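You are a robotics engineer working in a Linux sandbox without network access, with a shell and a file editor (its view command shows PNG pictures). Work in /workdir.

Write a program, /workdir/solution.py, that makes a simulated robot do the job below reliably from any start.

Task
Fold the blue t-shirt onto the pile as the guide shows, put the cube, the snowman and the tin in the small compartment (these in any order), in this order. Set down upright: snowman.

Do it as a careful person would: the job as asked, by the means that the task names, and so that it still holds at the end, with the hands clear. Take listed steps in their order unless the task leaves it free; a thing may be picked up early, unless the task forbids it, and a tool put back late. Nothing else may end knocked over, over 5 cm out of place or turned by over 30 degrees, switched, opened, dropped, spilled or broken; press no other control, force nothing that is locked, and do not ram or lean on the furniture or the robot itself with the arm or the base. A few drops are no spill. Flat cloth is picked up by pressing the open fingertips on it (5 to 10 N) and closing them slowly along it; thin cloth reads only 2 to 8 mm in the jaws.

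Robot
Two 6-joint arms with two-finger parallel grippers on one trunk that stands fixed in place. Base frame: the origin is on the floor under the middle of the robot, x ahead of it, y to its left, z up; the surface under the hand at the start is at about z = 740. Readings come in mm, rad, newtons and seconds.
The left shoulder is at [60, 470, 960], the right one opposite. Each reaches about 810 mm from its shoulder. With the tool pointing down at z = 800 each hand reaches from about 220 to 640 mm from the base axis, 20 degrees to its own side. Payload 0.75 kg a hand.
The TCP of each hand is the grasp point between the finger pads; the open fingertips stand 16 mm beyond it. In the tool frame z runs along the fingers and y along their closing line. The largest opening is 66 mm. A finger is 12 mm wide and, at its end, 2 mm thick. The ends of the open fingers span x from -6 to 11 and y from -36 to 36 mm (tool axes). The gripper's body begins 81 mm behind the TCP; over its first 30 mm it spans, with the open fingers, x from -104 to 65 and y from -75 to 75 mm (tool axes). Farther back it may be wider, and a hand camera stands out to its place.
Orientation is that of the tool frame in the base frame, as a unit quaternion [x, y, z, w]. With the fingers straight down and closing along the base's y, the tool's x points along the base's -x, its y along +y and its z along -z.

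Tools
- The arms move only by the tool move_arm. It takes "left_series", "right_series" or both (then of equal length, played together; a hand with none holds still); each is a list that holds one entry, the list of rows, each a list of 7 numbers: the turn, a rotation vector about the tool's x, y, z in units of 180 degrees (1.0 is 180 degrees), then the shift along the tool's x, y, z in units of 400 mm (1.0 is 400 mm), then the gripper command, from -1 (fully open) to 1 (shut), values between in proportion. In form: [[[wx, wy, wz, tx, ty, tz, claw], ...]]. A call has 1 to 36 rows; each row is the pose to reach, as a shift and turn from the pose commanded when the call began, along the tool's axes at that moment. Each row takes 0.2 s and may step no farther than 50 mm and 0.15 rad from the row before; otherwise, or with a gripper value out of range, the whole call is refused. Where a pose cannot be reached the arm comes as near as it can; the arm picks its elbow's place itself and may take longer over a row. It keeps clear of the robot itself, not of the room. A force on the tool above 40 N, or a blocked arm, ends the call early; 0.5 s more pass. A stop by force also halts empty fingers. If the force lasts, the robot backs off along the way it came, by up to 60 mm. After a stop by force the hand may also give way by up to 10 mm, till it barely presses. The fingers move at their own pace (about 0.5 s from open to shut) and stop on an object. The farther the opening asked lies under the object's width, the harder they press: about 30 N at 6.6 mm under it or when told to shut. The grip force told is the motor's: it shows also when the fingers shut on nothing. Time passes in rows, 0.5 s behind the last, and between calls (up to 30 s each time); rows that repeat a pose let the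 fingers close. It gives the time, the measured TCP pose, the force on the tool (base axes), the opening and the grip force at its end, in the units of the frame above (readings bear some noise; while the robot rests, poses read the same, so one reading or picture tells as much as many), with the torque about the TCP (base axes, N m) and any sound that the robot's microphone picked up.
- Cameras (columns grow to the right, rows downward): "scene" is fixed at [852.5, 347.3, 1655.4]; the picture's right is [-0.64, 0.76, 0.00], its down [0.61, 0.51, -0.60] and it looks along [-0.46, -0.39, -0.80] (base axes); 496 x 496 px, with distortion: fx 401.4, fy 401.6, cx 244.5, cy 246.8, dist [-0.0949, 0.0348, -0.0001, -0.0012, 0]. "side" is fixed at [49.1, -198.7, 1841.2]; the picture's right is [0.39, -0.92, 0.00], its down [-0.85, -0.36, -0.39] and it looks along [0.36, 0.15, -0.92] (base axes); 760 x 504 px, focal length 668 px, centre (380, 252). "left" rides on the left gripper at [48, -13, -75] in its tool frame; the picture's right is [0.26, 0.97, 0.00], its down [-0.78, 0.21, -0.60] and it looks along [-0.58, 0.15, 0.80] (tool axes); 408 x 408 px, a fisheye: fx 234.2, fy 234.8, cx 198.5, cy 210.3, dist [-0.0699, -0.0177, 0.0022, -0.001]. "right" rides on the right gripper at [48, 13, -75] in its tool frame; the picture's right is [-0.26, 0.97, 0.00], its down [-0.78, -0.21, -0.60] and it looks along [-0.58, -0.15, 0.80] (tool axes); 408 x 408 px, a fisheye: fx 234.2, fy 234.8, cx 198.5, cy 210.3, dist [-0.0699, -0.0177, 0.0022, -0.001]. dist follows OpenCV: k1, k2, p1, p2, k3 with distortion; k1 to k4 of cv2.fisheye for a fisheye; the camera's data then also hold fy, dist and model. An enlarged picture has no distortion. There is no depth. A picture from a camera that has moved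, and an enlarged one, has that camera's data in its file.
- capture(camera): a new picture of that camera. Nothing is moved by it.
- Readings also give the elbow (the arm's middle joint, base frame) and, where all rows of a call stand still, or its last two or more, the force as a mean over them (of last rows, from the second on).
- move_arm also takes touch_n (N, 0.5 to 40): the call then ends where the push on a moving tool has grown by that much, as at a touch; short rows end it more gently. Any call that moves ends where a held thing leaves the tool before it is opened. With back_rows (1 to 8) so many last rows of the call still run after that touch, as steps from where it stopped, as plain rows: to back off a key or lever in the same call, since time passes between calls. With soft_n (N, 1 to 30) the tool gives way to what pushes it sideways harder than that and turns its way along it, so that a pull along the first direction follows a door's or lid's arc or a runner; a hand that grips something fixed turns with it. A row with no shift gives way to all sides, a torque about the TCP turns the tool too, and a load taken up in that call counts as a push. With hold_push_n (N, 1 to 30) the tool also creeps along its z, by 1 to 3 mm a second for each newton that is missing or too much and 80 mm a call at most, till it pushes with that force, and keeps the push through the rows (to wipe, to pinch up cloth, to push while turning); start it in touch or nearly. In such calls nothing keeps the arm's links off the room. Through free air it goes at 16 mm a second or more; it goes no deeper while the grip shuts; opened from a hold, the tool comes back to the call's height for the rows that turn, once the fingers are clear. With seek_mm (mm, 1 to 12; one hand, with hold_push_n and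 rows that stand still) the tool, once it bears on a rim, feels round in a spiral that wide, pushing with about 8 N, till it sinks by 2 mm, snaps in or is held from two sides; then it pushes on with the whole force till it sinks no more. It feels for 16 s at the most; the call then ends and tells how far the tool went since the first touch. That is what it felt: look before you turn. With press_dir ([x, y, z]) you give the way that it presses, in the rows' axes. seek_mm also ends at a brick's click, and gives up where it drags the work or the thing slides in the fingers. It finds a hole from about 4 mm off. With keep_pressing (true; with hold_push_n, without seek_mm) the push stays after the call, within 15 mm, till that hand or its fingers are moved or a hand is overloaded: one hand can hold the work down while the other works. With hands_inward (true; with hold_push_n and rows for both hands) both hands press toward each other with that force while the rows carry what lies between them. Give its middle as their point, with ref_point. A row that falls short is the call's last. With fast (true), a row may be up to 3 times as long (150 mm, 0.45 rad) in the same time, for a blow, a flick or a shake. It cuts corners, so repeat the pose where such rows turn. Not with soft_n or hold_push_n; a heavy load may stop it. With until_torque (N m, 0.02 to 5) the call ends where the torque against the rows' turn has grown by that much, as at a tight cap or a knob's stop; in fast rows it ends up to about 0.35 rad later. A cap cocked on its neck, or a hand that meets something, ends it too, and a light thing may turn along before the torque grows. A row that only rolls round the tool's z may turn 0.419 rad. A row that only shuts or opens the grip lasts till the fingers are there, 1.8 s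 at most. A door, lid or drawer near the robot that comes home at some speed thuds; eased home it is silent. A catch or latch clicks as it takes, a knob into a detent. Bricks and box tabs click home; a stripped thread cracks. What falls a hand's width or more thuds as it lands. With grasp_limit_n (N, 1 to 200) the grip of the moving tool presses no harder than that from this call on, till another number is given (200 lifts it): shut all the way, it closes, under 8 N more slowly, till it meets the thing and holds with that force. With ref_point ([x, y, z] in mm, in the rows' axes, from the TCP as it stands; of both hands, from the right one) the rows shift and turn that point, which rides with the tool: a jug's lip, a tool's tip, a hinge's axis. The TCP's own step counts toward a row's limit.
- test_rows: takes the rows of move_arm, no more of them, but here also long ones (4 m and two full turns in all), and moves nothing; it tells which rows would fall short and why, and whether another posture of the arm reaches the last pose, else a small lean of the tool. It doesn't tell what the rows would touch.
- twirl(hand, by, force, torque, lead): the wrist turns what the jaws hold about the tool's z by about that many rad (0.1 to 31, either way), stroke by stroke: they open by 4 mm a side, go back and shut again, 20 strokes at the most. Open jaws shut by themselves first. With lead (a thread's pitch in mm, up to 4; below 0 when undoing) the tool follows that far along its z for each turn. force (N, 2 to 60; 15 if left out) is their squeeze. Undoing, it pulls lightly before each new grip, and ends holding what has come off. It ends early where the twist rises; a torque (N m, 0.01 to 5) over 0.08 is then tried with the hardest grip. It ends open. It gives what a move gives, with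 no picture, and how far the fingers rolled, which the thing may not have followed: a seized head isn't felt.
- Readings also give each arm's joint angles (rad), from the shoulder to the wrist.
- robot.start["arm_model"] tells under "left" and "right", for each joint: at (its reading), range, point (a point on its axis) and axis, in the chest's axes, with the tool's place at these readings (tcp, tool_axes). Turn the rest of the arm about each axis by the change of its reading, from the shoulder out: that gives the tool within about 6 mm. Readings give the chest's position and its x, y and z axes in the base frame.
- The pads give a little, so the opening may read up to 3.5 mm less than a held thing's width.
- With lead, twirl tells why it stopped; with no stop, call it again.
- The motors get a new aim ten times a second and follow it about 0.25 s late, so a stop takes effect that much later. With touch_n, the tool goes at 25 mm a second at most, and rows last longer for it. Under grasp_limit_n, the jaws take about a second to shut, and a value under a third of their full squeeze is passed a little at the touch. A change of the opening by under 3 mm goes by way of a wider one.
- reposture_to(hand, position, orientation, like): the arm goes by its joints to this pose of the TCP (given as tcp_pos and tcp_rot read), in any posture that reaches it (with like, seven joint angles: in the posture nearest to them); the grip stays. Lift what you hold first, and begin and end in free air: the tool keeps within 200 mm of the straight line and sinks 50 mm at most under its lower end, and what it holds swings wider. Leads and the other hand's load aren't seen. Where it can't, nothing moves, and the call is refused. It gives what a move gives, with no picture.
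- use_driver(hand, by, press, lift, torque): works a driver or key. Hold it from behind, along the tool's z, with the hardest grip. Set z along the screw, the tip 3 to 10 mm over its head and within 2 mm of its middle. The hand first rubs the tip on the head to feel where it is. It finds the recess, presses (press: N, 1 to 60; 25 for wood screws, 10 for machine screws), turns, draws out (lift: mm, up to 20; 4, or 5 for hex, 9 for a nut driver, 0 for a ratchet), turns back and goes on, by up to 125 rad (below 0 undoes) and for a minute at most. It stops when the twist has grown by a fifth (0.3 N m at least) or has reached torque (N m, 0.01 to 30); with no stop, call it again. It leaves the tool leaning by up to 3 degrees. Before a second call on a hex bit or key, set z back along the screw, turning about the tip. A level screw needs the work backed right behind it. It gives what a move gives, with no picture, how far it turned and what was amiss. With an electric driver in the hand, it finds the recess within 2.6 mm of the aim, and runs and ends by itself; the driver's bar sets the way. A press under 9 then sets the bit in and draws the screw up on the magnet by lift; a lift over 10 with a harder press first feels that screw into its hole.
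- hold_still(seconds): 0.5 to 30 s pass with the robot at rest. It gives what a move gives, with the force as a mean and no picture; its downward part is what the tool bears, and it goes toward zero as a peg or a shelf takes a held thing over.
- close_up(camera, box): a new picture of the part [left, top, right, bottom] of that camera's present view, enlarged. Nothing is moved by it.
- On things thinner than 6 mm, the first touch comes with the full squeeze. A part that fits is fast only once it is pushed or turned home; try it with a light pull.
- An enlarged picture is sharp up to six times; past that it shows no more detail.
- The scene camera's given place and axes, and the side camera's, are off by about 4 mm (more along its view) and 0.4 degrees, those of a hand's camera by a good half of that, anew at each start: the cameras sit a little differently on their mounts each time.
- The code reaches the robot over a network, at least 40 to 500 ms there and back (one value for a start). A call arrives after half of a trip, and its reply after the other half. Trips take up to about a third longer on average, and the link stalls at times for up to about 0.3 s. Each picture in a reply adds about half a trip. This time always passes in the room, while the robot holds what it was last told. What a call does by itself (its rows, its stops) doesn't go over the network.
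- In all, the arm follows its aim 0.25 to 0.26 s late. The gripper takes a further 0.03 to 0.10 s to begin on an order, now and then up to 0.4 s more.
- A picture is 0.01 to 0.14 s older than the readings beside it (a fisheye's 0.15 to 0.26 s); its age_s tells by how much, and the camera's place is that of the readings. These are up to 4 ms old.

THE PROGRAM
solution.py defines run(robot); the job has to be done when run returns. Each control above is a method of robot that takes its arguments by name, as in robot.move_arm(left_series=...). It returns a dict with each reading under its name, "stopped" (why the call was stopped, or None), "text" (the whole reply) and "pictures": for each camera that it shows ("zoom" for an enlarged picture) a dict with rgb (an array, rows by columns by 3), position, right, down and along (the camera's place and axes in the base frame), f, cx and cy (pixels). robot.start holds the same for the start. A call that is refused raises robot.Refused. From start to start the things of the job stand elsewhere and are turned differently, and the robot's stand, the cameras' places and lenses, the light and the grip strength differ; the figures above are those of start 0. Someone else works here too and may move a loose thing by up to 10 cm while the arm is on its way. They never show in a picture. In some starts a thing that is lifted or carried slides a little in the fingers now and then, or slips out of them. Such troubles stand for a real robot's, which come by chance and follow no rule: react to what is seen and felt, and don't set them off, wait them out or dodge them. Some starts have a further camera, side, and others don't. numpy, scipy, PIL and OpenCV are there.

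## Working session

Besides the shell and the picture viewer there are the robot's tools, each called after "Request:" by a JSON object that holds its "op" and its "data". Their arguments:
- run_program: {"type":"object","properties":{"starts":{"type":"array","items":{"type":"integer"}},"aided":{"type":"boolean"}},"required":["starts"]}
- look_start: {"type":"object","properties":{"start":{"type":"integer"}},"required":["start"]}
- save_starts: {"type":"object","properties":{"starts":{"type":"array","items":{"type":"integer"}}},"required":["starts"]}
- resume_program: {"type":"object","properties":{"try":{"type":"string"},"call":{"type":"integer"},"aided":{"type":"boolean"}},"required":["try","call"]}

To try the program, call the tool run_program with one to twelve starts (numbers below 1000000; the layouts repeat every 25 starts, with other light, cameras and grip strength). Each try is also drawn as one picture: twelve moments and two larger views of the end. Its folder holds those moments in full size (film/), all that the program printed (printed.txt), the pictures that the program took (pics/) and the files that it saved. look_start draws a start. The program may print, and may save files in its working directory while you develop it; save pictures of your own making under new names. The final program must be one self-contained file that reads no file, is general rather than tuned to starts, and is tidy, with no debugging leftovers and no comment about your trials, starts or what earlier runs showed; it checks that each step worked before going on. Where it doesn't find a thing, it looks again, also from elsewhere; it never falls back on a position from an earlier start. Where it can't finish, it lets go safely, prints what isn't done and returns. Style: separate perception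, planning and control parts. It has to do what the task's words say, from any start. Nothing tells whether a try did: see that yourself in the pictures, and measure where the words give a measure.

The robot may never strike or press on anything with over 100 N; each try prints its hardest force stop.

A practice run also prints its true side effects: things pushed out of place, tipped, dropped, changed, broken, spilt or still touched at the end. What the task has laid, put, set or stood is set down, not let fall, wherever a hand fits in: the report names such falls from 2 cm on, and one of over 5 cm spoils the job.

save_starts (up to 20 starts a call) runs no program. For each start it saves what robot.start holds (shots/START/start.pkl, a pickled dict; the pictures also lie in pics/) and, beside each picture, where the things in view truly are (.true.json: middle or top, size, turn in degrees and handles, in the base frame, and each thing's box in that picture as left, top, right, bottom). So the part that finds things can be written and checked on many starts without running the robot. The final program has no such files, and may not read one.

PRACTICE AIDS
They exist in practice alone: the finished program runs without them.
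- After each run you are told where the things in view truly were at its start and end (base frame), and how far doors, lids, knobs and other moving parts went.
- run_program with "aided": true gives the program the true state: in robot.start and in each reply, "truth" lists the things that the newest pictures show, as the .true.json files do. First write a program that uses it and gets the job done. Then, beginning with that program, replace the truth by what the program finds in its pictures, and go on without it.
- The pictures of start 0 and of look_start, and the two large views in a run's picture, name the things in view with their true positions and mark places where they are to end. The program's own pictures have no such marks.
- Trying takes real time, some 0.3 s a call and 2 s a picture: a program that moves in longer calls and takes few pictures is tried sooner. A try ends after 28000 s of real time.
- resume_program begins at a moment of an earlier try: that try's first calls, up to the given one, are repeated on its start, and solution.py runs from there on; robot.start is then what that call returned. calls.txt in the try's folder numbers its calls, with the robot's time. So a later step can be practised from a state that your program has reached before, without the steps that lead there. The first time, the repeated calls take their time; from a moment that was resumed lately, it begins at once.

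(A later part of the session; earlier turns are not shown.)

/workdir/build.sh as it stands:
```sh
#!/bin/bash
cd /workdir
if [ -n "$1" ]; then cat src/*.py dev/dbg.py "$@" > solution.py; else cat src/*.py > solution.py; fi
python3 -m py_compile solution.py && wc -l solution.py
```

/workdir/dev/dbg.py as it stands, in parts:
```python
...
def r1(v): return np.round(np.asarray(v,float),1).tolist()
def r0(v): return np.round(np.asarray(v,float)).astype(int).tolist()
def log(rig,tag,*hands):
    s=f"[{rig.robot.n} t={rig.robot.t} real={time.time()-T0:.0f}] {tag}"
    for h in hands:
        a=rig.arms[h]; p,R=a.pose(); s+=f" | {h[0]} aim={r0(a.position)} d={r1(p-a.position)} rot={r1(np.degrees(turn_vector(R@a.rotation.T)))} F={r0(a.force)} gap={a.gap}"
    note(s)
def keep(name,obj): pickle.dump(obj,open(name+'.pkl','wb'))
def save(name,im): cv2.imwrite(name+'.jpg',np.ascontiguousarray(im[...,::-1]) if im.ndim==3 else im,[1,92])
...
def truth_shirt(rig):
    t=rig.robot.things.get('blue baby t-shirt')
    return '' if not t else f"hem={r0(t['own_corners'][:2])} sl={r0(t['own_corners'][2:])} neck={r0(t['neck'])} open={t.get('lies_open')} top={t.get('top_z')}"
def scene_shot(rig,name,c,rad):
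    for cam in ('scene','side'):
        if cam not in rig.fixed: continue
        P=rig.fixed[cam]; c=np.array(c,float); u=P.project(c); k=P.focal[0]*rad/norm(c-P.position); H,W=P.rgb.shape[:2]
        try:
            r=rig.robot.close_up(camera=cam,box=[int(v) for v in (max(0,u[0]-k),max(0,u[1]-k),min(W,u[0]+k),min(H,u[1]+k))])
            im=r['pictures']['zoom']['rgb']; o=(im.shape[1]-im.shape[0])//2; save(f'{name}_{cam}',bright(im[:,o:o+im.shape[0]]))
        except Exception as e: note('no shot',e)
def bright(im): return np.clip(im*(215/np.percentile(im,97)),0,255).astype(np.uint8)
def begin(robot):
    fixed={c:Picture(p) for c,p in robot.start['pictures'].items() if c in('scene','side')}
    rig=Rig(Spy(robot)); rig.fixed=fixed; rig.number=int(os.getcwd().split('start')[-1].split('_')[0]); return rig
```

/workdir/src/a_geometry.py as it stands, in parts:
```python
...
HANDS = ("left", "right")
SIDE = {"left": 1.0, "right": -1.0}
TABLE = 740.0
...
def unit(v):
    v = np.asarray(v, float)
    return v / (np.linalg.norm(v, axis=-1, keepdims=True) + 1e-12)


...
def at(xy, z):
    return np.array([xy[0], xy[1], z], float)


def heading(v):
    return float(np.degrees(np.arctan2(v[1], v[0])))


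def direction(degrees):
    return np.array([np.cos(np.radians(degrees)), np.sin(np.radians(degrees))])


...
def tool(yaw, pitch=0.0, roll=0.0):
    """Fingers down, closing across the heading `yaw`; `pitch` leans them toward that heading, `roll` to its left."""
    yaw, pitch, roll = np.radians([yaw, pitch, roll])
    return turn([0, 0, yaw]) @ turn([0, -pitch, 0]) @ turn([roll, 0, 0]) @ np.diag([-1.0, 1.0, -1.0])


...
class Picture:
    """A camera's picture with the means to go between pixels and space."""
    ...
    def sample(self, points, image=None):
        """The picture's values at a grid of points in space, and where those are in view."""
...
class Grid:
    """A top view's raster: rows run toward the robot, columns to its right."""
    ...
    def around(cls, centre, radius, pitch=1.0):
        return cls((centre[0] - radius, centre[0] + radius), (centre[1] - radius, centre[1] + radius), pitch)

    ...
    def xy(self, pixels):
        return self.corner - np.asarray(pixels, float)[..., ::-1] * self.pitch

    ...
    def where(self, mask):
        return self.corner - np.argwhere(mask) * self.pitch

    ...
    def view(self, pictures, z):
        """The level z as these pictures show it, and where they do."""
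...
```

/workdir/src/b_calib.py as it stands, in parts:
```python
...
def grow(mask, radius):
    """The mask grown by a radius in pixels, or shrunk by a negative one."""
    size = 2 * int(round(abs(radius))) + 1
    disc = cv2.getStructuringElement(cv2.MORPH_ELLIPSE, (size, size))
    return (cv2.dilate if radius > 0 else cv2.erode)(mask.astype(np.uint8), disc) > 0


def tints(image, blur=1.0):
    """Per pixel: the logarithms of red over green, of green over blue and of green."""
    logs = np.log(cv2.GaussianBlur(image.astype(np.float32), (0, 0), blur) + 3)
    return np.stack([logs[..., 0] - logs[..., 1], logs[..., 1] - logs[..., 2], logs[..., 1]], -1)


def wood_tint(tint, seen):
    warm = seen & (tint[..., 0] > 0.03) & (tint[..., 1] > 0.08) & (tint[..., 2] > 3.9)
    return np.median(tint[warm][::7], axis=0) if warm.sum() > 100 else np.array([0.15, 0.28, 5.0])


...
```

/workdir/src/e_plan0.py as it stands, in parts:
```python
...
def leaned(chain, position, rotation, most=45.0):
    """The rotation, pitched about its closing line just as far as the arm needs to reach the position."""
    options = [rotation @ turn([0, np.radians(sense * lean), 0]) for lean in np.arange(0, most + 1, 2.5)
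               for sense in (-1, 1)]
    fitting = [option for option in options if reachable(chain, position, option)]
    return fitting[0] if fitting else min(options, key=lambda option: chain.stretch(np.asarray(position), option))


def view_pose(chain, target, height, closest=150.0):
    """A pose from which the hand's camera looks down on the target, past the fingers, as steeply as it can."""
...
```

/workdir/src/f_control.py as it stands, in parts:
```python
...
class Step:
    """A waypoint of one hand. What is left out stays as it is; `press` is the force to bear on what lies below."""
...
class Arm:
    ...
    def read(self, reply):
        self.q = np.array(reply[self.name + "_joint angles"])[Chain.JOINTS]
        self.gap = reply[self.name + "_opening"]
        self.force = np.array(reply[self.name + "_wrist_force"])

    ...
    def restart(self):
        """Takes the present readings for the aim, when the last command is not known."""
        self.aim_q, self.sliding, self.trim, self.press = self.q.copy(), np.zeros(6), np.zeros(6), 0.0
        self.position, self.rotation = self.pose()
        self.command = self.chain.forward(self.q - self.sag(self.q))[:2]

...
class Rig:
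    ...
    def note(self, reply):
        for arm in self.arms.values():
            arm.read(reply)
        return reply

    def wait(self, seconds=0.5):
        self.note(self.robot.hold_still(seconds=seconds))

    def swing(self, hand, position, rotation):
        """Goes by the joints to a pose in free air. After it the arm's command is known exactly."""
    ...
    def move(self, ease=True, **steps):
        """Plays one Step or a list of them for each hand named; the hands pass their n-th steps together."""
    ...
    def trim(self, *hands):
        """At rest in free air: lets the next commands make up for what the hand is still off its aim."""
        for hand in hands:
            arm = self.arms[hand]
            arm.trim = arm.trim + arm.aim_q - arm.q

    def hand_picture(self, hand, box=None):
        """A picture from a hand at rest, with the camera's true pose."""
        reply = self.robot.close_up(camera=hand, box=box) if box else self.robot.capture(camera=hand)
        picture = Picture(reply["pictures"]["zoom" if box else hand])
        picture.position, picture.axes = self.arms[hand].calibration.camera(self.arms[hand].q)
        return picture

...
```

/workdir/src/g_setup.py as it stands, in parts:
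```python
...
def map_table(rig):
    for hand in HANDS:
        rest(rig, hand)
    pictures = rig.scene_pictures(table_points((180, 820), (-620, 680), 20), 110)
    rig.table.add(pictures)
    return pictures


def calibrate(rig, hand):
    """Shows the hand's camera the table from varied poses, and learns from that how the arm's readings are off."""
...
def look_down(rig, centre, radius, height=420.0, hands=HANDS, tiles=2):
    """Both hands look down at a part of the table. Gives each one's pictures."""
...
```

View /workdir/tmp/m.png

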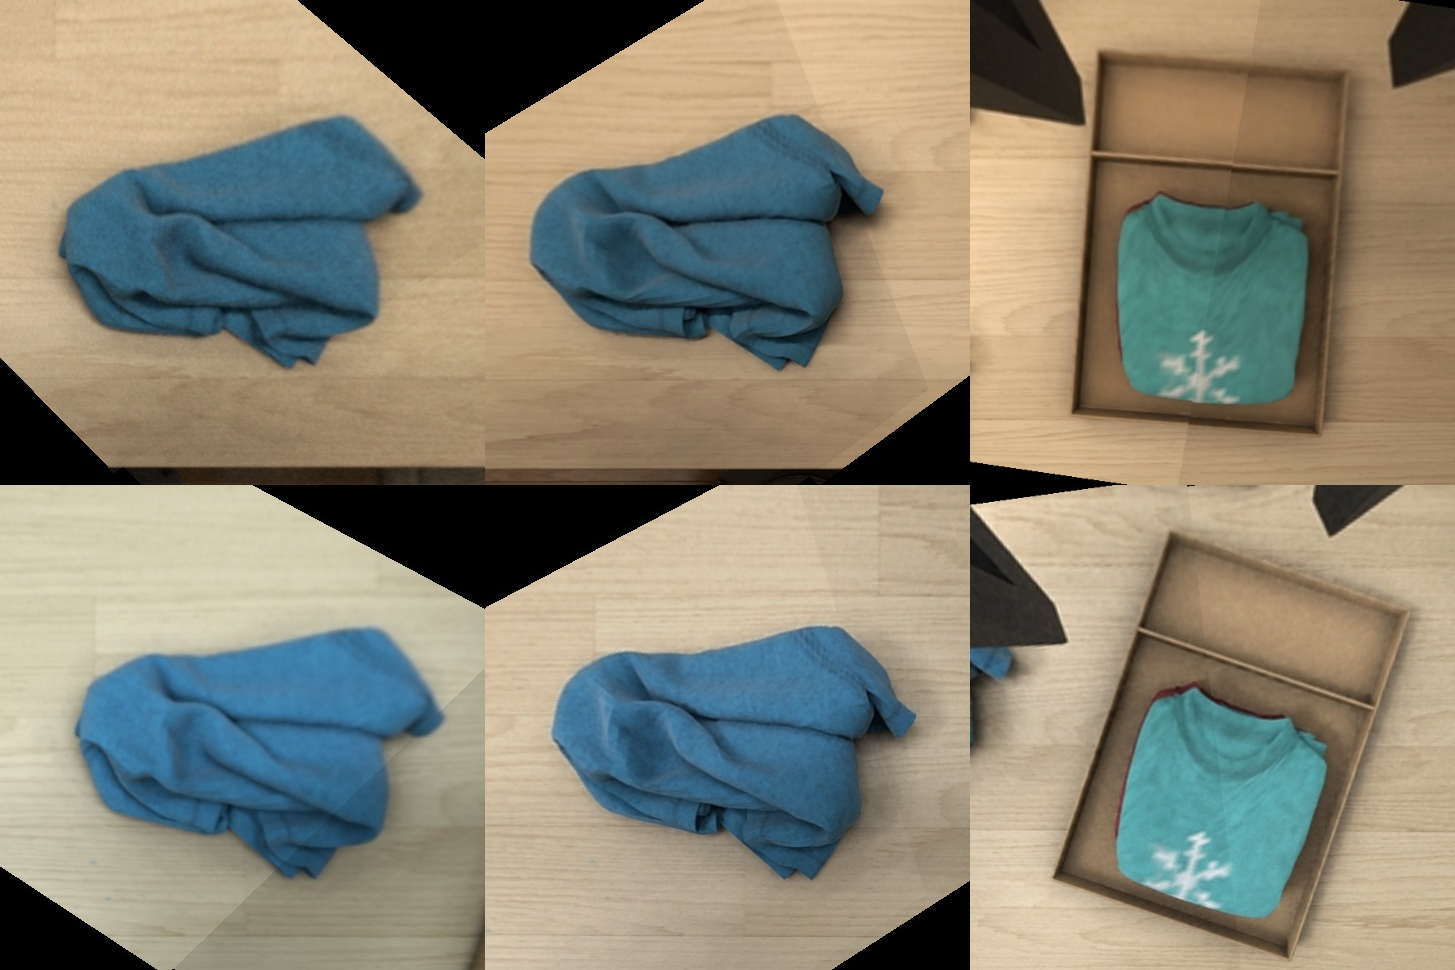

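```bash
cd /workdir; cat > src/c_cloth.py <<'E'
# ======================================================================================================================
# Perception: cloth
# ======================================================================================================================

def colour_masks(picture):
    """Channels that tell how far each pixel is the blue shirt, the pile, and the robot."""
    tint = tints(picture.rgb, 0.8)
    wood = wood_tint(tint, np.ones(tint.shape[:2], bool))
    red, yellow, light = np.moveaxis(tint - wood, -1, 0)
    cool = red < -0.35
    blue = cool & (yellow < -0.36)
    pile = (cool & ~blue) | (red > 0.55)
    dark = (light < -1.1) & ~cool & ~pile
    return np.dstack([blue, pile, dark]).astype(np.uint8) * 255


def largest(mask):
    count, labels, stats, _ = cv2.connectedComponentsWithStats(mask.astype(np.uint8))
    return labels == 1 + stats[1:, cv2.CC_STAT_AREA].argmax() if count > 1 else mask


def footprint(grid, views, z, channel=0):
    """Where every view that sees the level z shows this colour."""
    shown, denied = np.zeros(grid.shape, bool), np.zeros(grid.shape, bool)
    points = grid.points(z)
    for picture in [picture for view in views for picture in view]:
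        masks, seen = picture.sample(points, colour_masks(picture))
        inside = masks[..., channel] > 127
        shown |= seen & inside
        denied |= seen & ~inside & ~grow(masks[..., 2] > 127, 2)
    return shown & ~denied


E
cat > dev/x_common.py <<'E'
def pinch(rig,grips,press=7.0,hover=30,close=1.0):
    # grips: hand -> (xy, rotation, opening, z)
    rig.move(**{h:[Step(at(g[0],max(TABLE+hover+45,800)),g[1],g[2]),Step(at(g[0],TABLE+hover),speed=150)] for h,g in grips.items()})
    log(rig,'hover',*grips); rig.trim(*grips)
    rig.move(False,**{h:[Step(at(g[0],g[3]),speed=80),Step(press=press,seconds=0.4),Step(press=press,opening=0,seconds=close)] for h,g in grips.items()})
    log(rig,'pinched',*grips)
    for h in grips: rig.arms[h].trim=np.zeros(6)
def top(rig,name,c,rad,height=430):
    V=look_down(rig,np.array(c,float),rad,height); g=Grid.around(c,rad,1.0)
    save(name,np.hstack([bright(g.view(v,745)[0]) for v in V])); keep(name,dict(V=[[p.__dict__ for p in v] for v in V],things=dict(rig.robot.things)))
    log(rig,name+' '+truth_shirt(rig)); return V,g
def setup(robot):
    rig=begin(robot); f=f'/workdir/cache/{rig.number}.pkl'
    if os.path.exists(f):
        d=pickle.load(open(f,'rb'))
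        for h in HANDS: rig.arms[h].calibration.x=d[h]; rig.arms[h].restart()
        for h in HANDS: rig.swing(h,*view_pose(rig.arms[h].chain,np.array([430,SIDE[h]*100]),420))
        return rig
    pics=map_table(rig); keep('map',dict(pics=[p.__dict__ for p in pics],things=dict(rig.robot.things)))
    for h in HANDS:
        calibrate(rig,h); rig.move(**{h:Step(*view_pose(rig.arms[h].chain,np.array([430,SIDE[h]*100]),420))})
    pickle.dump({h:rig.arms[h].calibration.x for h in HANDS},open(f,'wb')); return rig
def heap_frame(rig):
    t=rig.robot.things['blue baby t-shirt']; c=np.array(t['centre']); a=heading(np.array(t['neck'])-c)
    V=look_down(rig,c,170,350); g=Grid.around(c,170,1.0); m=largest(footprint(g,V,750)); c=g.where(m).mean(0)
    return (lambda u,v: c+u*direction(a)+v*direction(a+90)),a
def G(rig,h,xy,yaw,opening,z=TABLE+2,pitch=0):
    R=leaned(rig.arms[h].chain,at(xy,TABLE+60),tool(yaw,pitch)); return (np.array(xy[:2],float),R,opening,z+8*np.hypot(*R[:2,2]))
E
mkdir -p cache; cat > dev/t1.py <<'E'
import glob
for f in sorted(glob.glob('src/*.py'))+['dev/dbg.py']: exec(open(f).read())
def P_(d):
    p=Picture.__new__(Picture); p.__dict__.update(d); return p
E
cat dev/t1.py > tmp/t.py; cat >> tmp/t.py <<'E'
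for s in (3,20,22,24):
    d=pickle.load(open(f'runs/007_start{s}/views.pkl','rb')); V=[[P_(p) for p in v] for v in d['V'][:2]]; t=d['things']['blue baby t-shirt']; c0=np.array(t['centre']); a=heading(np.array(t['neck'])-c0)
    g=Grid.around(c0,170,1.0); m=largest(footprint(g,V,750)); c=g.where(m).mean(0); B=np.array([direction(a),direction(a+90)])
    m2=largest(footprint(g,V,768)); W=(g.where(m2)-c)@B.T
    print(s,m.sum(),r1(B@(c-c0[:2])),'tip',r0(W[W[:,0].argmin()]), r0(B@([432,-176]-c)),r0(B@([336,-40]-c)))
E
python3 tmp/t.py
```

```text
3 23951 [14.7, -17.1] tip [-115, -27] [-152, -31] [-31, 83]
20 24209 [9.6, 0.0] tip [-115, -30] [-108, -42] [25, 58]
22 24260 [9.4, -6.7] tip [-114, -31] [-174, -37] [-17, 18]
24 24989 [-6.4, 7.4] tip [-116, -26] [-170, 36] [-51, 153]
```

```bash
cd /workdir; cat > dev/e5.py <<'E'
def lay_toward(rig,half,y0=20,x1=300,L=300):
    # both hands hold the top edge; lay toward the robot
    def S(h,x,z,p,sp=200):
        pos=[x,y0+SIDE[h]*half,z]; return Step(pos,tool(-SIDE[h]*75,p),speed=sp)
    rig.move(**{h:[S(h,520,1090,55),S(h,560,1040,55),S(h,500,900,40),S(h,400,800,30),S(h,x1,756,25,120)] for h in HANDS})
    log(rig,'laid',*HANDS); scene_shot(rig,'laid',[430,y0,760],260)
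    rig.move(**{h:[Step(opening=35,seconds=0.4),Step(rig.arms[h].position+[0,SIDE[h]*25,60])] for h in HANDS})
def run(robot):
    try: main(robot)
    except Exception: note(traceback.format_exc())
def main(robot):
    rig=setup(robot); grp=rig.number//25; F,a=heap_frame(rig); log(rig,'heap')
    s2=F(-104,-40); s1=F(25,57)
    if grp==0:
        pinch(rig,dict(right=G(rig,'right',s2,a-41,40,pitch=25),left=G(rig,'left',s1,a-180,30,pitch=25)),hover=45)
        scene_shot(rig,'a_pinched',at(F(0,0),760),200)
        c=(s1+s2)/2; d=unit(s1-s2)
        rig.move(left=[Step(at(s1,800)),Step([400,130,900],tool(-75,35)),Step([430,170,1090],tool(-75,55))],right=[Step(at(s2,800)),Step([400,-90,900],tool(75,35)),Step([430,-130,1090],tool(75,55))])
        log(rig,'up '+truth_shirt(rig),*HANDS); scene_shot(rig,'b_up',[430,20,950],280)
        for half in (165,180):
            rig.move(**{h:Step([430,20+SIDE[h]*half,1090],speed=60) for h in HANDS}); scene_shot(rig,f'c_{half}',[430,20,950],280); log(rig,f'{half} '+truth_shirt(rig),*HANDS)
        lay_toward(rig,175)
        top(rig,'top1',[440,20],260)
    else:
        rig.move(left=Step([330,420,1000],tool(-30,30)))
        pinch(rig,dict(right=G(rig,'right',s2,a-41,40,pitch=15)),hover=45)
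        Rh=tool(65,70)
        rig.move(right=[Step(at(s2,830)),Step([420,-60,1020],tool(55,45)),Step([400,100,1200],Rh)])
        if grp==2:
            rig.move(right=[Step([400,100,1150],speed=240),Step([400,100,1210],speed=240),Step([400,100,1150],speed=240),Step([400,100,1210],speed=240)])
        scene_shot(rig,'b_hang',[400,100,980],300); log(rig,'hang '+truth_shirt(rig),'right')
        rig.move(left=Step([290,400,960],tool(-65,85))); rig.wait(); save('b_left',bright(rig.hand_picture('left').rgb))
        rig.move(left=Step([330,420,1050],tool(-30,30)))
        if grp==1: rig.move(right=[Step([410,170,1100],tool(65,65)),Step([420,50,920],tool(60,40)),Step([430,-90,810],tool(55,25)),Step([430,-200,775],tool(50,15))])
        else: rig.move(right=[Step([440,150,1100],tool(65,65)),Step([420,30,900],tool(100,35)),Step([400,-90,810],tool(130,10)),Step([380,-200,775],tool(140,0))])
        log(rig,'laid','right'); rig.move(right=[Step(opening=40,seconds=0.4),Step(rig.arms['right'].position+[0,-10,70])])
        top(rig,'top1',[420,0],260)
    for k in range(3):
        rig.wait(2); log(rig,'idle')
E
./build.sh dev/x_common.py dev/e5.py
```

```text
861 solution.py
```

Request:
{"op": "run_program", "data": {"starts": [3,20,22,24,28,45,47,49,53,70,72,74], "aided": true}}

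```text
start 3: the program ran to its end; ended at 148 s after 98 calls; force stops 0; side effects: none; picture: runs/008_start3/film.png
truly, at the start (base frame, mm): blue baby t-shirt middle [404.0, -33.0, 760.0], its own corners (two of the hem, then the upper outer ends) [[361.0, -9.0, 741.0], [392.0, -15.0, 742.0], [343.0, 1.0, 743.0], [432.0, -88.0, 741.0]], the middle of its top edge [414.0, 36.0, 742.0], 28% lying open; cube middle [403.0, 265.0, 758.0], turned 93.0 degrees; small compartment top [555.0, -360.0, 744.0], turned -85.0 degrees; snowman middle [402.0, 355.0, 771.0], turned 91.0 degrees; tin middle [314.0, 231.0, 752.0], turned 147.0 degrees; folded teal baby t-shirt middle [393.0, -378.0, 774.0], turned -84.0 degrees; folded red baby t-shirt middle [403.0, -371.0, 754.0], turned -87.0 degrees; brown gift hamper middle [441.0, -369.0, 752.0], turned -85.0 degrees; folding guide middle [758.0, -106.0, 873.0], turned -98.0 degrees
truly, at the end (base frame, mm): blue baby t-shirt middle [324.0, 109.0, 752.0], its own corners (two of the hem, then the upper outer ends) [[423.0, -14.0, 742.0], [406.0, 209.0, 742.0], [265.0, 198.0, 745.0], [252.0, -54.0, 752.0]], the middle of its top edge [388.0, 107.0, 752.0], 45% lying open; cube middle [403.0, 265.0, 758.0], turned 93.0 degrees; small compartment top [555.0, -360.0, 744.0], turned -85.0 degrees; snowman middle [402.0, 355.0, 771.0], turned 91.0 degrees; tin middle [321.0, 240.0, 752.0], turned 148.0 degrees

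start 20: the program ran to its end; ended at 166 s after 104 calls; force stops 0; side effects: none; picture: runs/008_start20/film.png
truly, at the start (base frame, mm): blue baby t-shirt middle [393.0, -76.0, 760.0], its own corners (two of the hem, then the upper outer ends) [[347.0, -58.0, 741.0], [379.0, -59.0, 742.0], [329.0, -50.0, 743.0], [428.0, -127.0, 741.0]], the middle of its top edge [395.0, -6.0, 742.0], 28% lying open; cube middle [380.0, 339.0, 758.0], turned -122.0 degrees; small compartment top [647.0, -418.0, 744.0], turned -94.0 degrees; snowman middle [547.0, 331.0, 771.0], turned 51.0 degrees; tin middle [518.0, 245.0, 752.0], turned -132.0 degrees; folded teal baby t-shirt middle [484.0, -412.0, 774.0], turned -93.0 degrees; folded red baby t-shirt middle [493.0, -412.0, 754.0], turned -96.0 degrees; brown gift hamper middle [533.0, -410.0, 752.0], turned -94.0 degrees; folding guide middle [750.0, 15.0, 873.0], turned -93.0 degrees
truly, at the end (base frame, mm): blue baby t-shirt middle [337.0, 39.0, 749.0], its own corners (two of the hem, then the upper outer ends) [[475.0, -39.0, 742.0], [406.0, 186.0, 742.0], [271.0, 187.0, 743.0], [334.0, -157.0, 758.0]], the middle of its top edge [395.0, 46.0, 746.0], 56% lying open; cube middle [380.0, 339.0, 758.0], turned -122.0 degrees; small compartment top [647.0, -418.0, 744.0], turned -94.0 degrees; snowman middle [547.0, 331.0, 771.0], turned 51.0 degrees; tin middle [518.0, 245.0, 752.0], turned -132.0 degrees

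start 22: the program ran to its end; ended at 110 s after 79 calls; force stops 0; side effects: gt tee is still touched; picture: runs/008_start22/film.png
truly, at the start (base frame, mm): blue baby t-shirt middle [345.0, -30.0, 760.0], its own corners (two of the hem, then the upper outer ends) [[296.0, -26.0, 741.0], [327.0, -18.0, 742.0], [276.0, -24.0, 743.0], [393.0, -69.0, 741.0]], the middle of its top edge [326.0, 37.0, 742.0], 28% lying open; cube middle [456.0, 418.0, 758.0], turned -3.0 degrees; small compartment top [563.0, -358.0, 744.0], turned -75.0 degrees; snowman middle [324.0, 251.0, 771.0], turned 14.0 degrees; tin middle [450.0, 270.0, 752.0], turned 132.0 degrees
truly, at the end (base frame, mm): blue baby t-shirt middle [343.0, -30.0, 758.0], its own corners (two of the hem, then the upper outer ends) [[293.0, -28.0, 741.0], [325.0, -17.0, 742.0], [280.0, -18.0, 743.0], [394.0, -68.0, 741.0]], the middle of its top edge [323.0, 35.0, 742.0], 28% lying open; cube middle [456.0, 418.0, 758.0], turned -3.0 degrees; small compartment top [563.0, -358.0, 744.0], turned -75.0 degrees; snowman middle [324.0, 251.0, 771.0], turned 14.0 degrees; tin middle [450.0, 270.0, 752.0], turned 132.0 degrees; brown gift hamper middle [453.0, -388.0, 752.0], turned -75.0 degrees; folded red baby t-shirt middle [415.0, -394.0, 754.0], turned -76.0 degrees; folded teal baby t-shirt middle [408.0, -406.0, 774.0], turned -74.0 degrees; folding guide middle [803.0, -174.0, 873.0], turned -82.0 degrees

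start 24: the program ran to its end; ended at 119 s after 89 calls; force stops 0; side effects: gt tee is still touched; picture: runs/008_start24/film.png
truly, at the start (base frame, mm): blue baby t-shirt middle [503.0, -9.0, 760.0], its own corners (two of the hem, then the upper outer ends) [[460.0, 15.0, 741.0], [491.0, 9.0, 742.0], [443.0, 25.0, 743.0], [530.0, -65.0, 741.0]], the middle of its top edge [514.0, 60.0, 742.0], 28% lying open; cube middle [408.0, 302.0, 758.0], turned 107.0 degrees; small compartment top [558.0, -346.0, 744.0], turned -109.0 degrees; snowman middle [467.0, 260.0, 771.0], turned 90.0 degrees; tin middle [465.0, 392.0, 752.0], turned -69.0 degrees; folded teal baby t-shirt middle [402.0, -299.0, 774.0], turned -107.0 degrees; folded red baby t-shirt middle [411.0, -305.0, 754.0], turned -110.0 degrees; brown gift hamper middle [450.0, -310.0, 752.0], turned -109.0 degrees
truly, at the end (base frame, mm): blue baby t-shirt middle [442.0, -151.0, 926.0], its own corners (two of the hem, then the upper outer ends) [[455.0, -212.0, 900.0], [397.0, -91.0, 758.0], [488.0, -206.0, 758.0], [441.0, -162.0, 1071.0]], the middle of its top edge [422.0, -173.0, 932.0], 14% lying open; cube middle [408.0, 302.0, 758.0], turned 107.0 degrees; small compartment top [558.0, -346.0, 744.0], turned -109.0 degrees; snowman middle [467.0, 260.0, 771.0], turned 90.0 degrees; tin middle [465.0, 392.0, 752.0], turned -69.0 degrees; folded teal baby t-shirt middle [402.0, -299.0, 774.0], turned -107.0 degrees; folded red baby t-shirt middle [411.0, -305.0, 754.0], turned -110.0 degrees; brown gift hamper middle [450.0, -310.0, 752.0], turned -109.0 degrees

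start 28: the program ran to its end; ended at 139 s after 93 calls; force stops 0; side effects: none; picture: runs/008_start28/film.png
truly, at the start (base frame, mm): blue baby t-shirt middle [404.0, -33.0, 760.0], its own corners (two of the hem, then the upper outer ends) [[361.0, -9.0, 741.0], [392.0, -15.0, 742.0], [343.0, 1.0, 743.0], [432.0, -88.0, 741.0]], the middle of its top edge [414.0, 36.0, 742.0], 28% lying open; cube middle [403.0, 265.0, 758.0], turned 93.0 degrees; small compartment top [555.0, -360.0, 744.0], turned -85.0 degrees; snowman middle [402.0, 355.0, 771.0], turned 91.0 degrees; tin middle [314.0, 231.0, 752.0], turned 147.0 degrees; folded teal baby t-shirt middle [393.0, -378.0, 774.0], turned -84.0 degrees; folded red baby t-shirt middle [403.0, -371.0, 754.0], turned -87.0 degrees; brown gift hamper middle [441.0, -369.0, 752.0], turned -85.0 degrees; folding guide middle [758.0, -106.0, 873.0], turned -98.0 degrees
truly, at the end (base frame, mm): blue baby t-shirt middle [418.0, -5.0, 757.0], its own corners (two of the hem, then the upper outer ends) [[465.0, -18.0, 741.0], [484.0, 97.0, 742.0], [334.0, 150.0, 756.0], [422.0, -175.0, 741.0]], the middle of its top edge [475.0, 18.0, 749.0], 35% lying open; cube middle [403.0, 265.0, 758.0], turned 93.0 degrees; small compartment top [555.0, -360.0, 744.0], turned -85.0 degrees; snowman middle [402.0, 355.0, 771.0], turned 91.0 degrees; tin middle [314.0, 231.0, 752.0], turned 147.0 degrees

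start 45: the program ran to its end; ended at 156 s after 96 calls; force stops 0; side effects: none; picture: runs/008_start45/film.png
truly, at the start (base frame, mm): blue baby t-shirt middle [393.0, -76.0, 760.0], its own corners (two of the hem, then the upper outer ends) [[347.0, -58.0, 741.0], [379.0, -59.0, 742.0], [329.0, -50.0, 743.0], [428.0, -127.0, 741.0]], the middle of its top edge [395.0, -6.0, 742.0], 28% lying open; cube middle [380.0, 339.0, 758.0], turned -122.0 degrees; small compartment top [647.0, -418.0, 744.0], turned -94.0 degrees; snowman middle [547.0, 331.0, 771.0], turned 51.0 degrees; tin middle [518.0, 245.0, 752.0], turned -132.0 degrees; folded teal baby t-shirt middle [484.0, -412.0, 774.0], turned -93.0 degrees; folded red baby t-shirt middle [493.0, -412.0, 754.0], turned -96.0 degrees
truly, at the end (base frame, mm): blue baby t-shirt middle [416.0, -38.0, 757.0], its own corners (two of the hem, then the upper outer ends) [[478.0, -21.0, 748.0], [454.0, 94.0, 745.0], [391.0, 143.0, 741.0], [438.0, -183.0, 741.0]], the middle of its top edge [453.0, -14.0, 750.0], 40% lying open; cube middle [380.0, 339.0, 758.0], turned -122.0 degrees; small compartment top [647.0, -418.0, 744.0], turned -94.0 degrees; snowman middle [547.0, 331.0, 771.0], turned 51.0 degrees; tin middle [518.0, 245.0, 752.0], turned -132.0 degrees

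start 47: the program ran to its end; ended at 172 s after 98 calls; force stops 0; side effects: none; picture: runs/008_start47/film.png
truly, at the start (base frame, mm): blue baby t-shirt middle [345.0, -30.0, 760.0], its own corners (two of the hem, then the upper outer ends) [[296.0, -26.0, 741.0], [327.0, -18.0, 742.0], [276.0, -24.0, 743.0], [393.0, -68.0, 741.0]], the middle of its top edge [326.0, 37.0, 742.0], 28% lying open; cube middle [456.0, 418.0, 758.0], turned -3.0 degrees; small compartment top [563.0, -358.0, 744.0], turned -75.0 degrees; snowman middle [324.0, 251.0, 771.0], turned 14.0 degrees; tin middle [450.0, 270.0, 752.0], turned 132.0 degrees; folded teal baby t-shirt middle [408.0, -406.0, 774.0], turned -74.0 degrees; folded red baby t-shirt middle [415.0, -394.0, 754.0], turned -76.0 degrees; brown gift hamper middle [453.0, -388.0, 752.0], turned -75.0 degrees
truly, at the end (base frame, mm): blue baby t-shirt middle [395.0, -19.0, 751.0], its own corners (two of the hem, then the upper outer ends) [[543.0, -12.0, 753.0], [417.0, 132.0, 742.0], [340.0, 79.0, 741.0], [433.0, -150.0, 741.0]], the middle of its top edge [422.0, 19.0, 749.0], 48% lying open; cube middle [456.0, 418.0, 758.0], turned -3.0 degrees; small compartment top [563.0, -358.0, 744.0], turned -75.0 degrees; snowman middle [324.0, 251.0, 771.0], turned 14.0 degrees; tin middle [450.0, 270.0, 752.0], turned 132.0 degrees

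start 49: the program ran to its end; ended at 149 s after 95 calls; force stops 0; side effects: none; picture: runs/008_start49/film.png
truly, at the start (base frame, mm): blue baby t-shirt middle [503.0, -9.0, 760.0], its own corners (two of the hem, then the upper outer ends) [[460.0, 15.0, 741.0], [491.0, 9.0, 742.0], [443.0, 25.0, 743.0], [530.0, -65.0, 741.0]], the middle of its top edge [514.0, 60.0, 742.0], 28% lying open; cube middle [408.0, 302.0, 758.0], turned 107.0 degrees; small compartment top [558.0, -346.0, 744.0], turned -109.0 degrees; snowman middle [467.0, 260.0, 771.0], turned 90.0 degrees; tin middle [465.0, 392.0, 752.0], turned -69.0 degrees; folded teal baby t-shirt middle [402.0, -299.0, 774.0], turned -107.0 degrees; folded red baby t-shirt middle [411.0, -305.0, 754.0], turned -110.0 degrees; brown gift hamper middle [450.0, -310.0, 752.0], turned -109.0 degrees
truly, at the end (base frame, mm): blue baby t-shirt middle [416.0, -14.0, 760.0], its own corners (two of the hem, then the upper outer ends) [[450.0, -3.0, 745.0], [443.0, 64.0, 742.0], [420.0, 175.0, 746.0], [421.0, -156.0, 741.0]], the middle of its top edge [434.0, 10.0, 745.0], 34% lying open; cube middle [408.0, 302.0, 758.0], turned 107.0 degrees; small compartment top [558.0, -346.0, 744.0], turned -109.0 degrees; snowman middle [467.0, 260.0, 771.0], turned 90.0 degrees; tin middle [465.0, 392.0, 752.0], turned -69.0 degrees; folded teal baby t-shirt middle [402.0, -299.0, 774.0], turned -107.0 degrees; folded red baby t-shirt middle [411.0, -305.0, 754.0], turned -110.0 degrees

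start 53: the program ran to its end; ended at 134 s after 96 calls; force stops 0; side effects: none; picture: runs/008_start53/film.png
truly, at the start (base frame, mm): blue baby t-shirt middle [404.0, -33.0, 760.0], its own corners (two of the hem, then the upper outer ends) [[361.0, -9.0, 741.0], [392.0, -15.0, 742.0], [343.0, 1.0, 743.0], [432.0, -88.0, 741.0]], the middle of its top edge [414.0, 36.0, 742.0], 28% lying open; cube middle [403.0, 265.0, 758.0], turned 93.0 degrees; small compartment top [555.0, -360.0, 744.0], turned -85.0 degrees; snowman middle [402.0, 355.0, 771.0], turned 91.0 degrees; tin middle [314.0, 231.0, 752.0], turned 147.0 degrees; folded teal baby t-shirt middle [393.0, -378.0, 774.0], turned -84.0 degrees; folded red baby t-shirt middle [403.0, -371.0, 754.0], turned -87.0 degrees; brown gift hamper middle [441.0, -369.0, 752.0], turned -85.0 degrees
truly, at the end (base frame, mm): blue baby t-shirt middle [388.0, -26.0, 754.0], its own corners (two of the hem, then the upper outer ends) [[480.0, -25.0, 745.0], [461.0, 116.0, 745.0], [382.0, 124.0, 741.0], [393.0, -184.0, 741.0]], the middle of its top edge [415.0, -2.0, 780.0], 40% lying open; cube middle [403.0, 265.0, 758.0], turned 93.0 degrees; small compartment top [555.0, -360.0, 744.0], turned -85.0 degrees; snowman middle [402.0, 355.0, 771.0], turned 91.0 degrees; tin middle [314.0, 231.0, 752.0], turned 147.0 degrees; folded teal baby t-shirt middle [393.0, -378.0, 774.0], turned -84.0 degrees

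start 70: the program ran to its end; ended at 135 s after 93 calls; force stops 0; side effects: none; picture: runs/008_start70/film.png
truly, at the start (base frame, mm): blue baby t-shirt middle [393.0, -76.0, 760.0], its own corners (two of the hem, then the upper outer ends) [[347.0, -58.0, 741.0], [379.0, -59.0, 742.0], [329.0, -50.0, 743.0], [428.0, -127.0, 741.0]], the middle of its top edge [395.0, -6.0, 742.0], 28% lying open; cube middle [380.0, 339.0, 758.0], turned -122.0 degrees; small compartment top [646.0, -419.0, 744.0], turned -94.0 degrees; snowman middle [547.0, 331.0, 771.0], turned 51.0 degrees; tin middle [518.0, 245.0, 752.0], turned -132.0 degrees
truly, at the end (base frame, mm): blue baby t-shirt middle [389.0, -29.0, 755.0], its own corners (two of the hem, then the upper outer ends) [[462.0, -31.0, 745.0], [474.0, 87.0, 743.0], [386.0, 91.0, 741.0], [387.0, -182.0, 741.0]], the middle of its top edge [419.0, 4.0, 776.0], 37% lying open; cube middle [380.0, 339.0, 758.0], turned -122.0 degrees; small compartment top [646.0, -419.0, 744.0], turned -94.0 degrees; snowman middle [547.0, 331.0, 771.0], turned 51.0 degrees; tin middle [518.0, 245.0, 752.0], turned -132.0 degrees

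start 72: the program ran to its end; ended at 179 s after 96 calls; force stops 0; side effects: none; picture: runs/008_start72/film.png
truly, at the start (base frame, mm): blue baby t-shirt middle [345.0, -30.0, 760.0], its own corners (two of the hem, then the upper outer ends) [[296.0, -26.0, 741.0], [327.0, -18.0, 742.0], [276.0, -24.0, 743.0], [393.0, -69.0, 741.0]], the middle of its top edge [326.0, 37.0, 742.0], 28% lying open; cube middle [456.0, 418.0, 758.0], turned -3.0 degrees; small compartment top [563.0, -358.0, 744.0], turned -75.0 degrees; snowman middle [324.0, 251.0, 771.0], turned 14.0 degrees; tin middle [450.0, 270.0, 752.0], turned 132.0 degrees; folded teal baby t-shirt middle [408.0, -406.0, 774.0], turned -74.0 degrees; folded red baby t-shirt middle [415.0, -394.0, 754.0], turned -76.0 degrees; brown gift hamper middle [453.0, -388.0, 752.0], turned -75.0 degrees
truly, at the end (base frame, mm): blue baby t-shirt middle [374.0, -33.0, 752.0], its own corners (two of the hem, then the upper outer ends) [[504.0, -60.0, 751.0], [447.0, 80.0, 742.0], [369.0, 126.0, 750.0], [391.0, -198.0, 741.0]], the middle of its top edge [405.0, -3.0, 775.0], 45% lying open; cube middle [456.0, 418.0, 758.0], turned -3.0 degrees; small compartment top [563.0, -358.0, 744.0], turned -75.0 degrees; snowman middle [324.0, 251.0, 771.0], turned 14.0 degrees; tin middle [450.0, 270.0, 752.0], turned 132.0 degrees

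start 74: the program ran to its end; ended at 163 s after 97 calls; force stops 0; side effects: none; picture: runs/008_start74/film.png
truly, at the start (base frame, mm): blue baby t-shirt middle [503.0, -9.0, 760.0], its own corners (two of the hem, then the upper outer ends) [[460.0, 15.0, 741.0], [491.0, 9.0, 742.0], [443.0, 25.0, 743.0], [530.0, -65.0, 741.0]], the middle of its top edge [514.0, 60.0, 742.0], 28% lying open; cube middle [408.0, 302.0, 758.0], turned 107.0 degrees; small compartment top [558.0, -346.0, 744.0], turned -109.0 degrees; snowman middle [467.0, 260.0, 771.0], turned 90.0 degrees; tin middle [465.0, 392.0, 752.0], turned -69.0 degrees; folded teal baby t-shirt middle [402.0, -299.0, 774.0], turned -107.0 degrees; folded red baby t-shirt middle [411.0, -305.0, 754.0], turned -110.0 degrees; brown gift hamper middle [450.0, -310.0, 752.0], turned -109.0 degrees
truly, at the end (base frame, mm): blue baby t-shirt middle [409.0, -27.0, 758.0], its own corners (two of the hem, then the upper outer ends) [[464.0, 4.0, 761.0], [469.0, 64.0, 742.0], [458.0, 155.0, 748.0], [420.0, -171.0, 743.0]], the middle of its top edge [402.0, -15.0, 766.0], 35% lying open; cube middle [408.0, 302.0, 758.0], turned 107.0 degrees; small compartment top [558.0, -346.0, 744.0], turned -109.0 degrees; snowman middle [467.0, 260.0, 771.0], turned 90.0 degrees; tin middle [465.0, 392.0, 752.0], turned -69.0 degrees; folded teal baby t-shirt middle [402.0, -301.0, 774.0], turned -106.0 degrees; folded red baby t-shirt middle [411.0, -306.0, 754.0], turned -110.0 degrees; brown gift hamper middle [450.0, -310.0, 752.0], turned -109.0 degrees
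```

```bash
cd /workdir; ls runs; ls src dev; wc -l src/* dev/*
```

```text
003_start0
004_start0
005_start16
005_start21
005_start3
005_start6
006_start10
006_start21
006_start3
006_start4
007_start20
007_start22
007_start24
007_start3
008_start20
008_start22
008_start24
008_start28
008_start3
008_start45
008_start47
008_start49
008_start53
008_start70
008_start72
008_start74
dev:
dbg.py
e1.py
e2.py
e3.py
e4.py
e5.py
fit1.py
fit2.py
fit3.py
heap.py
lib0.py
mont.py
overview.py
reg0.py
reg1.py
t1.py
v1.py
x_common.py

src:
a_geometry.py
b_calib.py
c_cloth.py
e_plan0.py
f_control.py
g_setup.py
  232 src/a_geometry.py
  156 src/b_calib.py
   33 src/c_cloth.py
   81 src/e_plan0.py
  190 src/f_control.py
   61 src/g_setup.py
   41 dev/dbg.py
   16 dev/e1.py
   26 dev/e2.py
   28 dev/e3.py
   13 dev/e4.py
   39 dev/e5.py
   27 dev/fit1.py
    9 dev/fit2.py
   45 dev/fit3.py
    8 dev/heap.py
   67 dev/lib0.py
   10 dev/mont.py
   17 dev/overview.py
   19 dev/reg0.py
   63 dev/reg1.py
    4 dev/t1.py
    9 dev/v1.py
   28 dev/x_common.py
 1222 total
```

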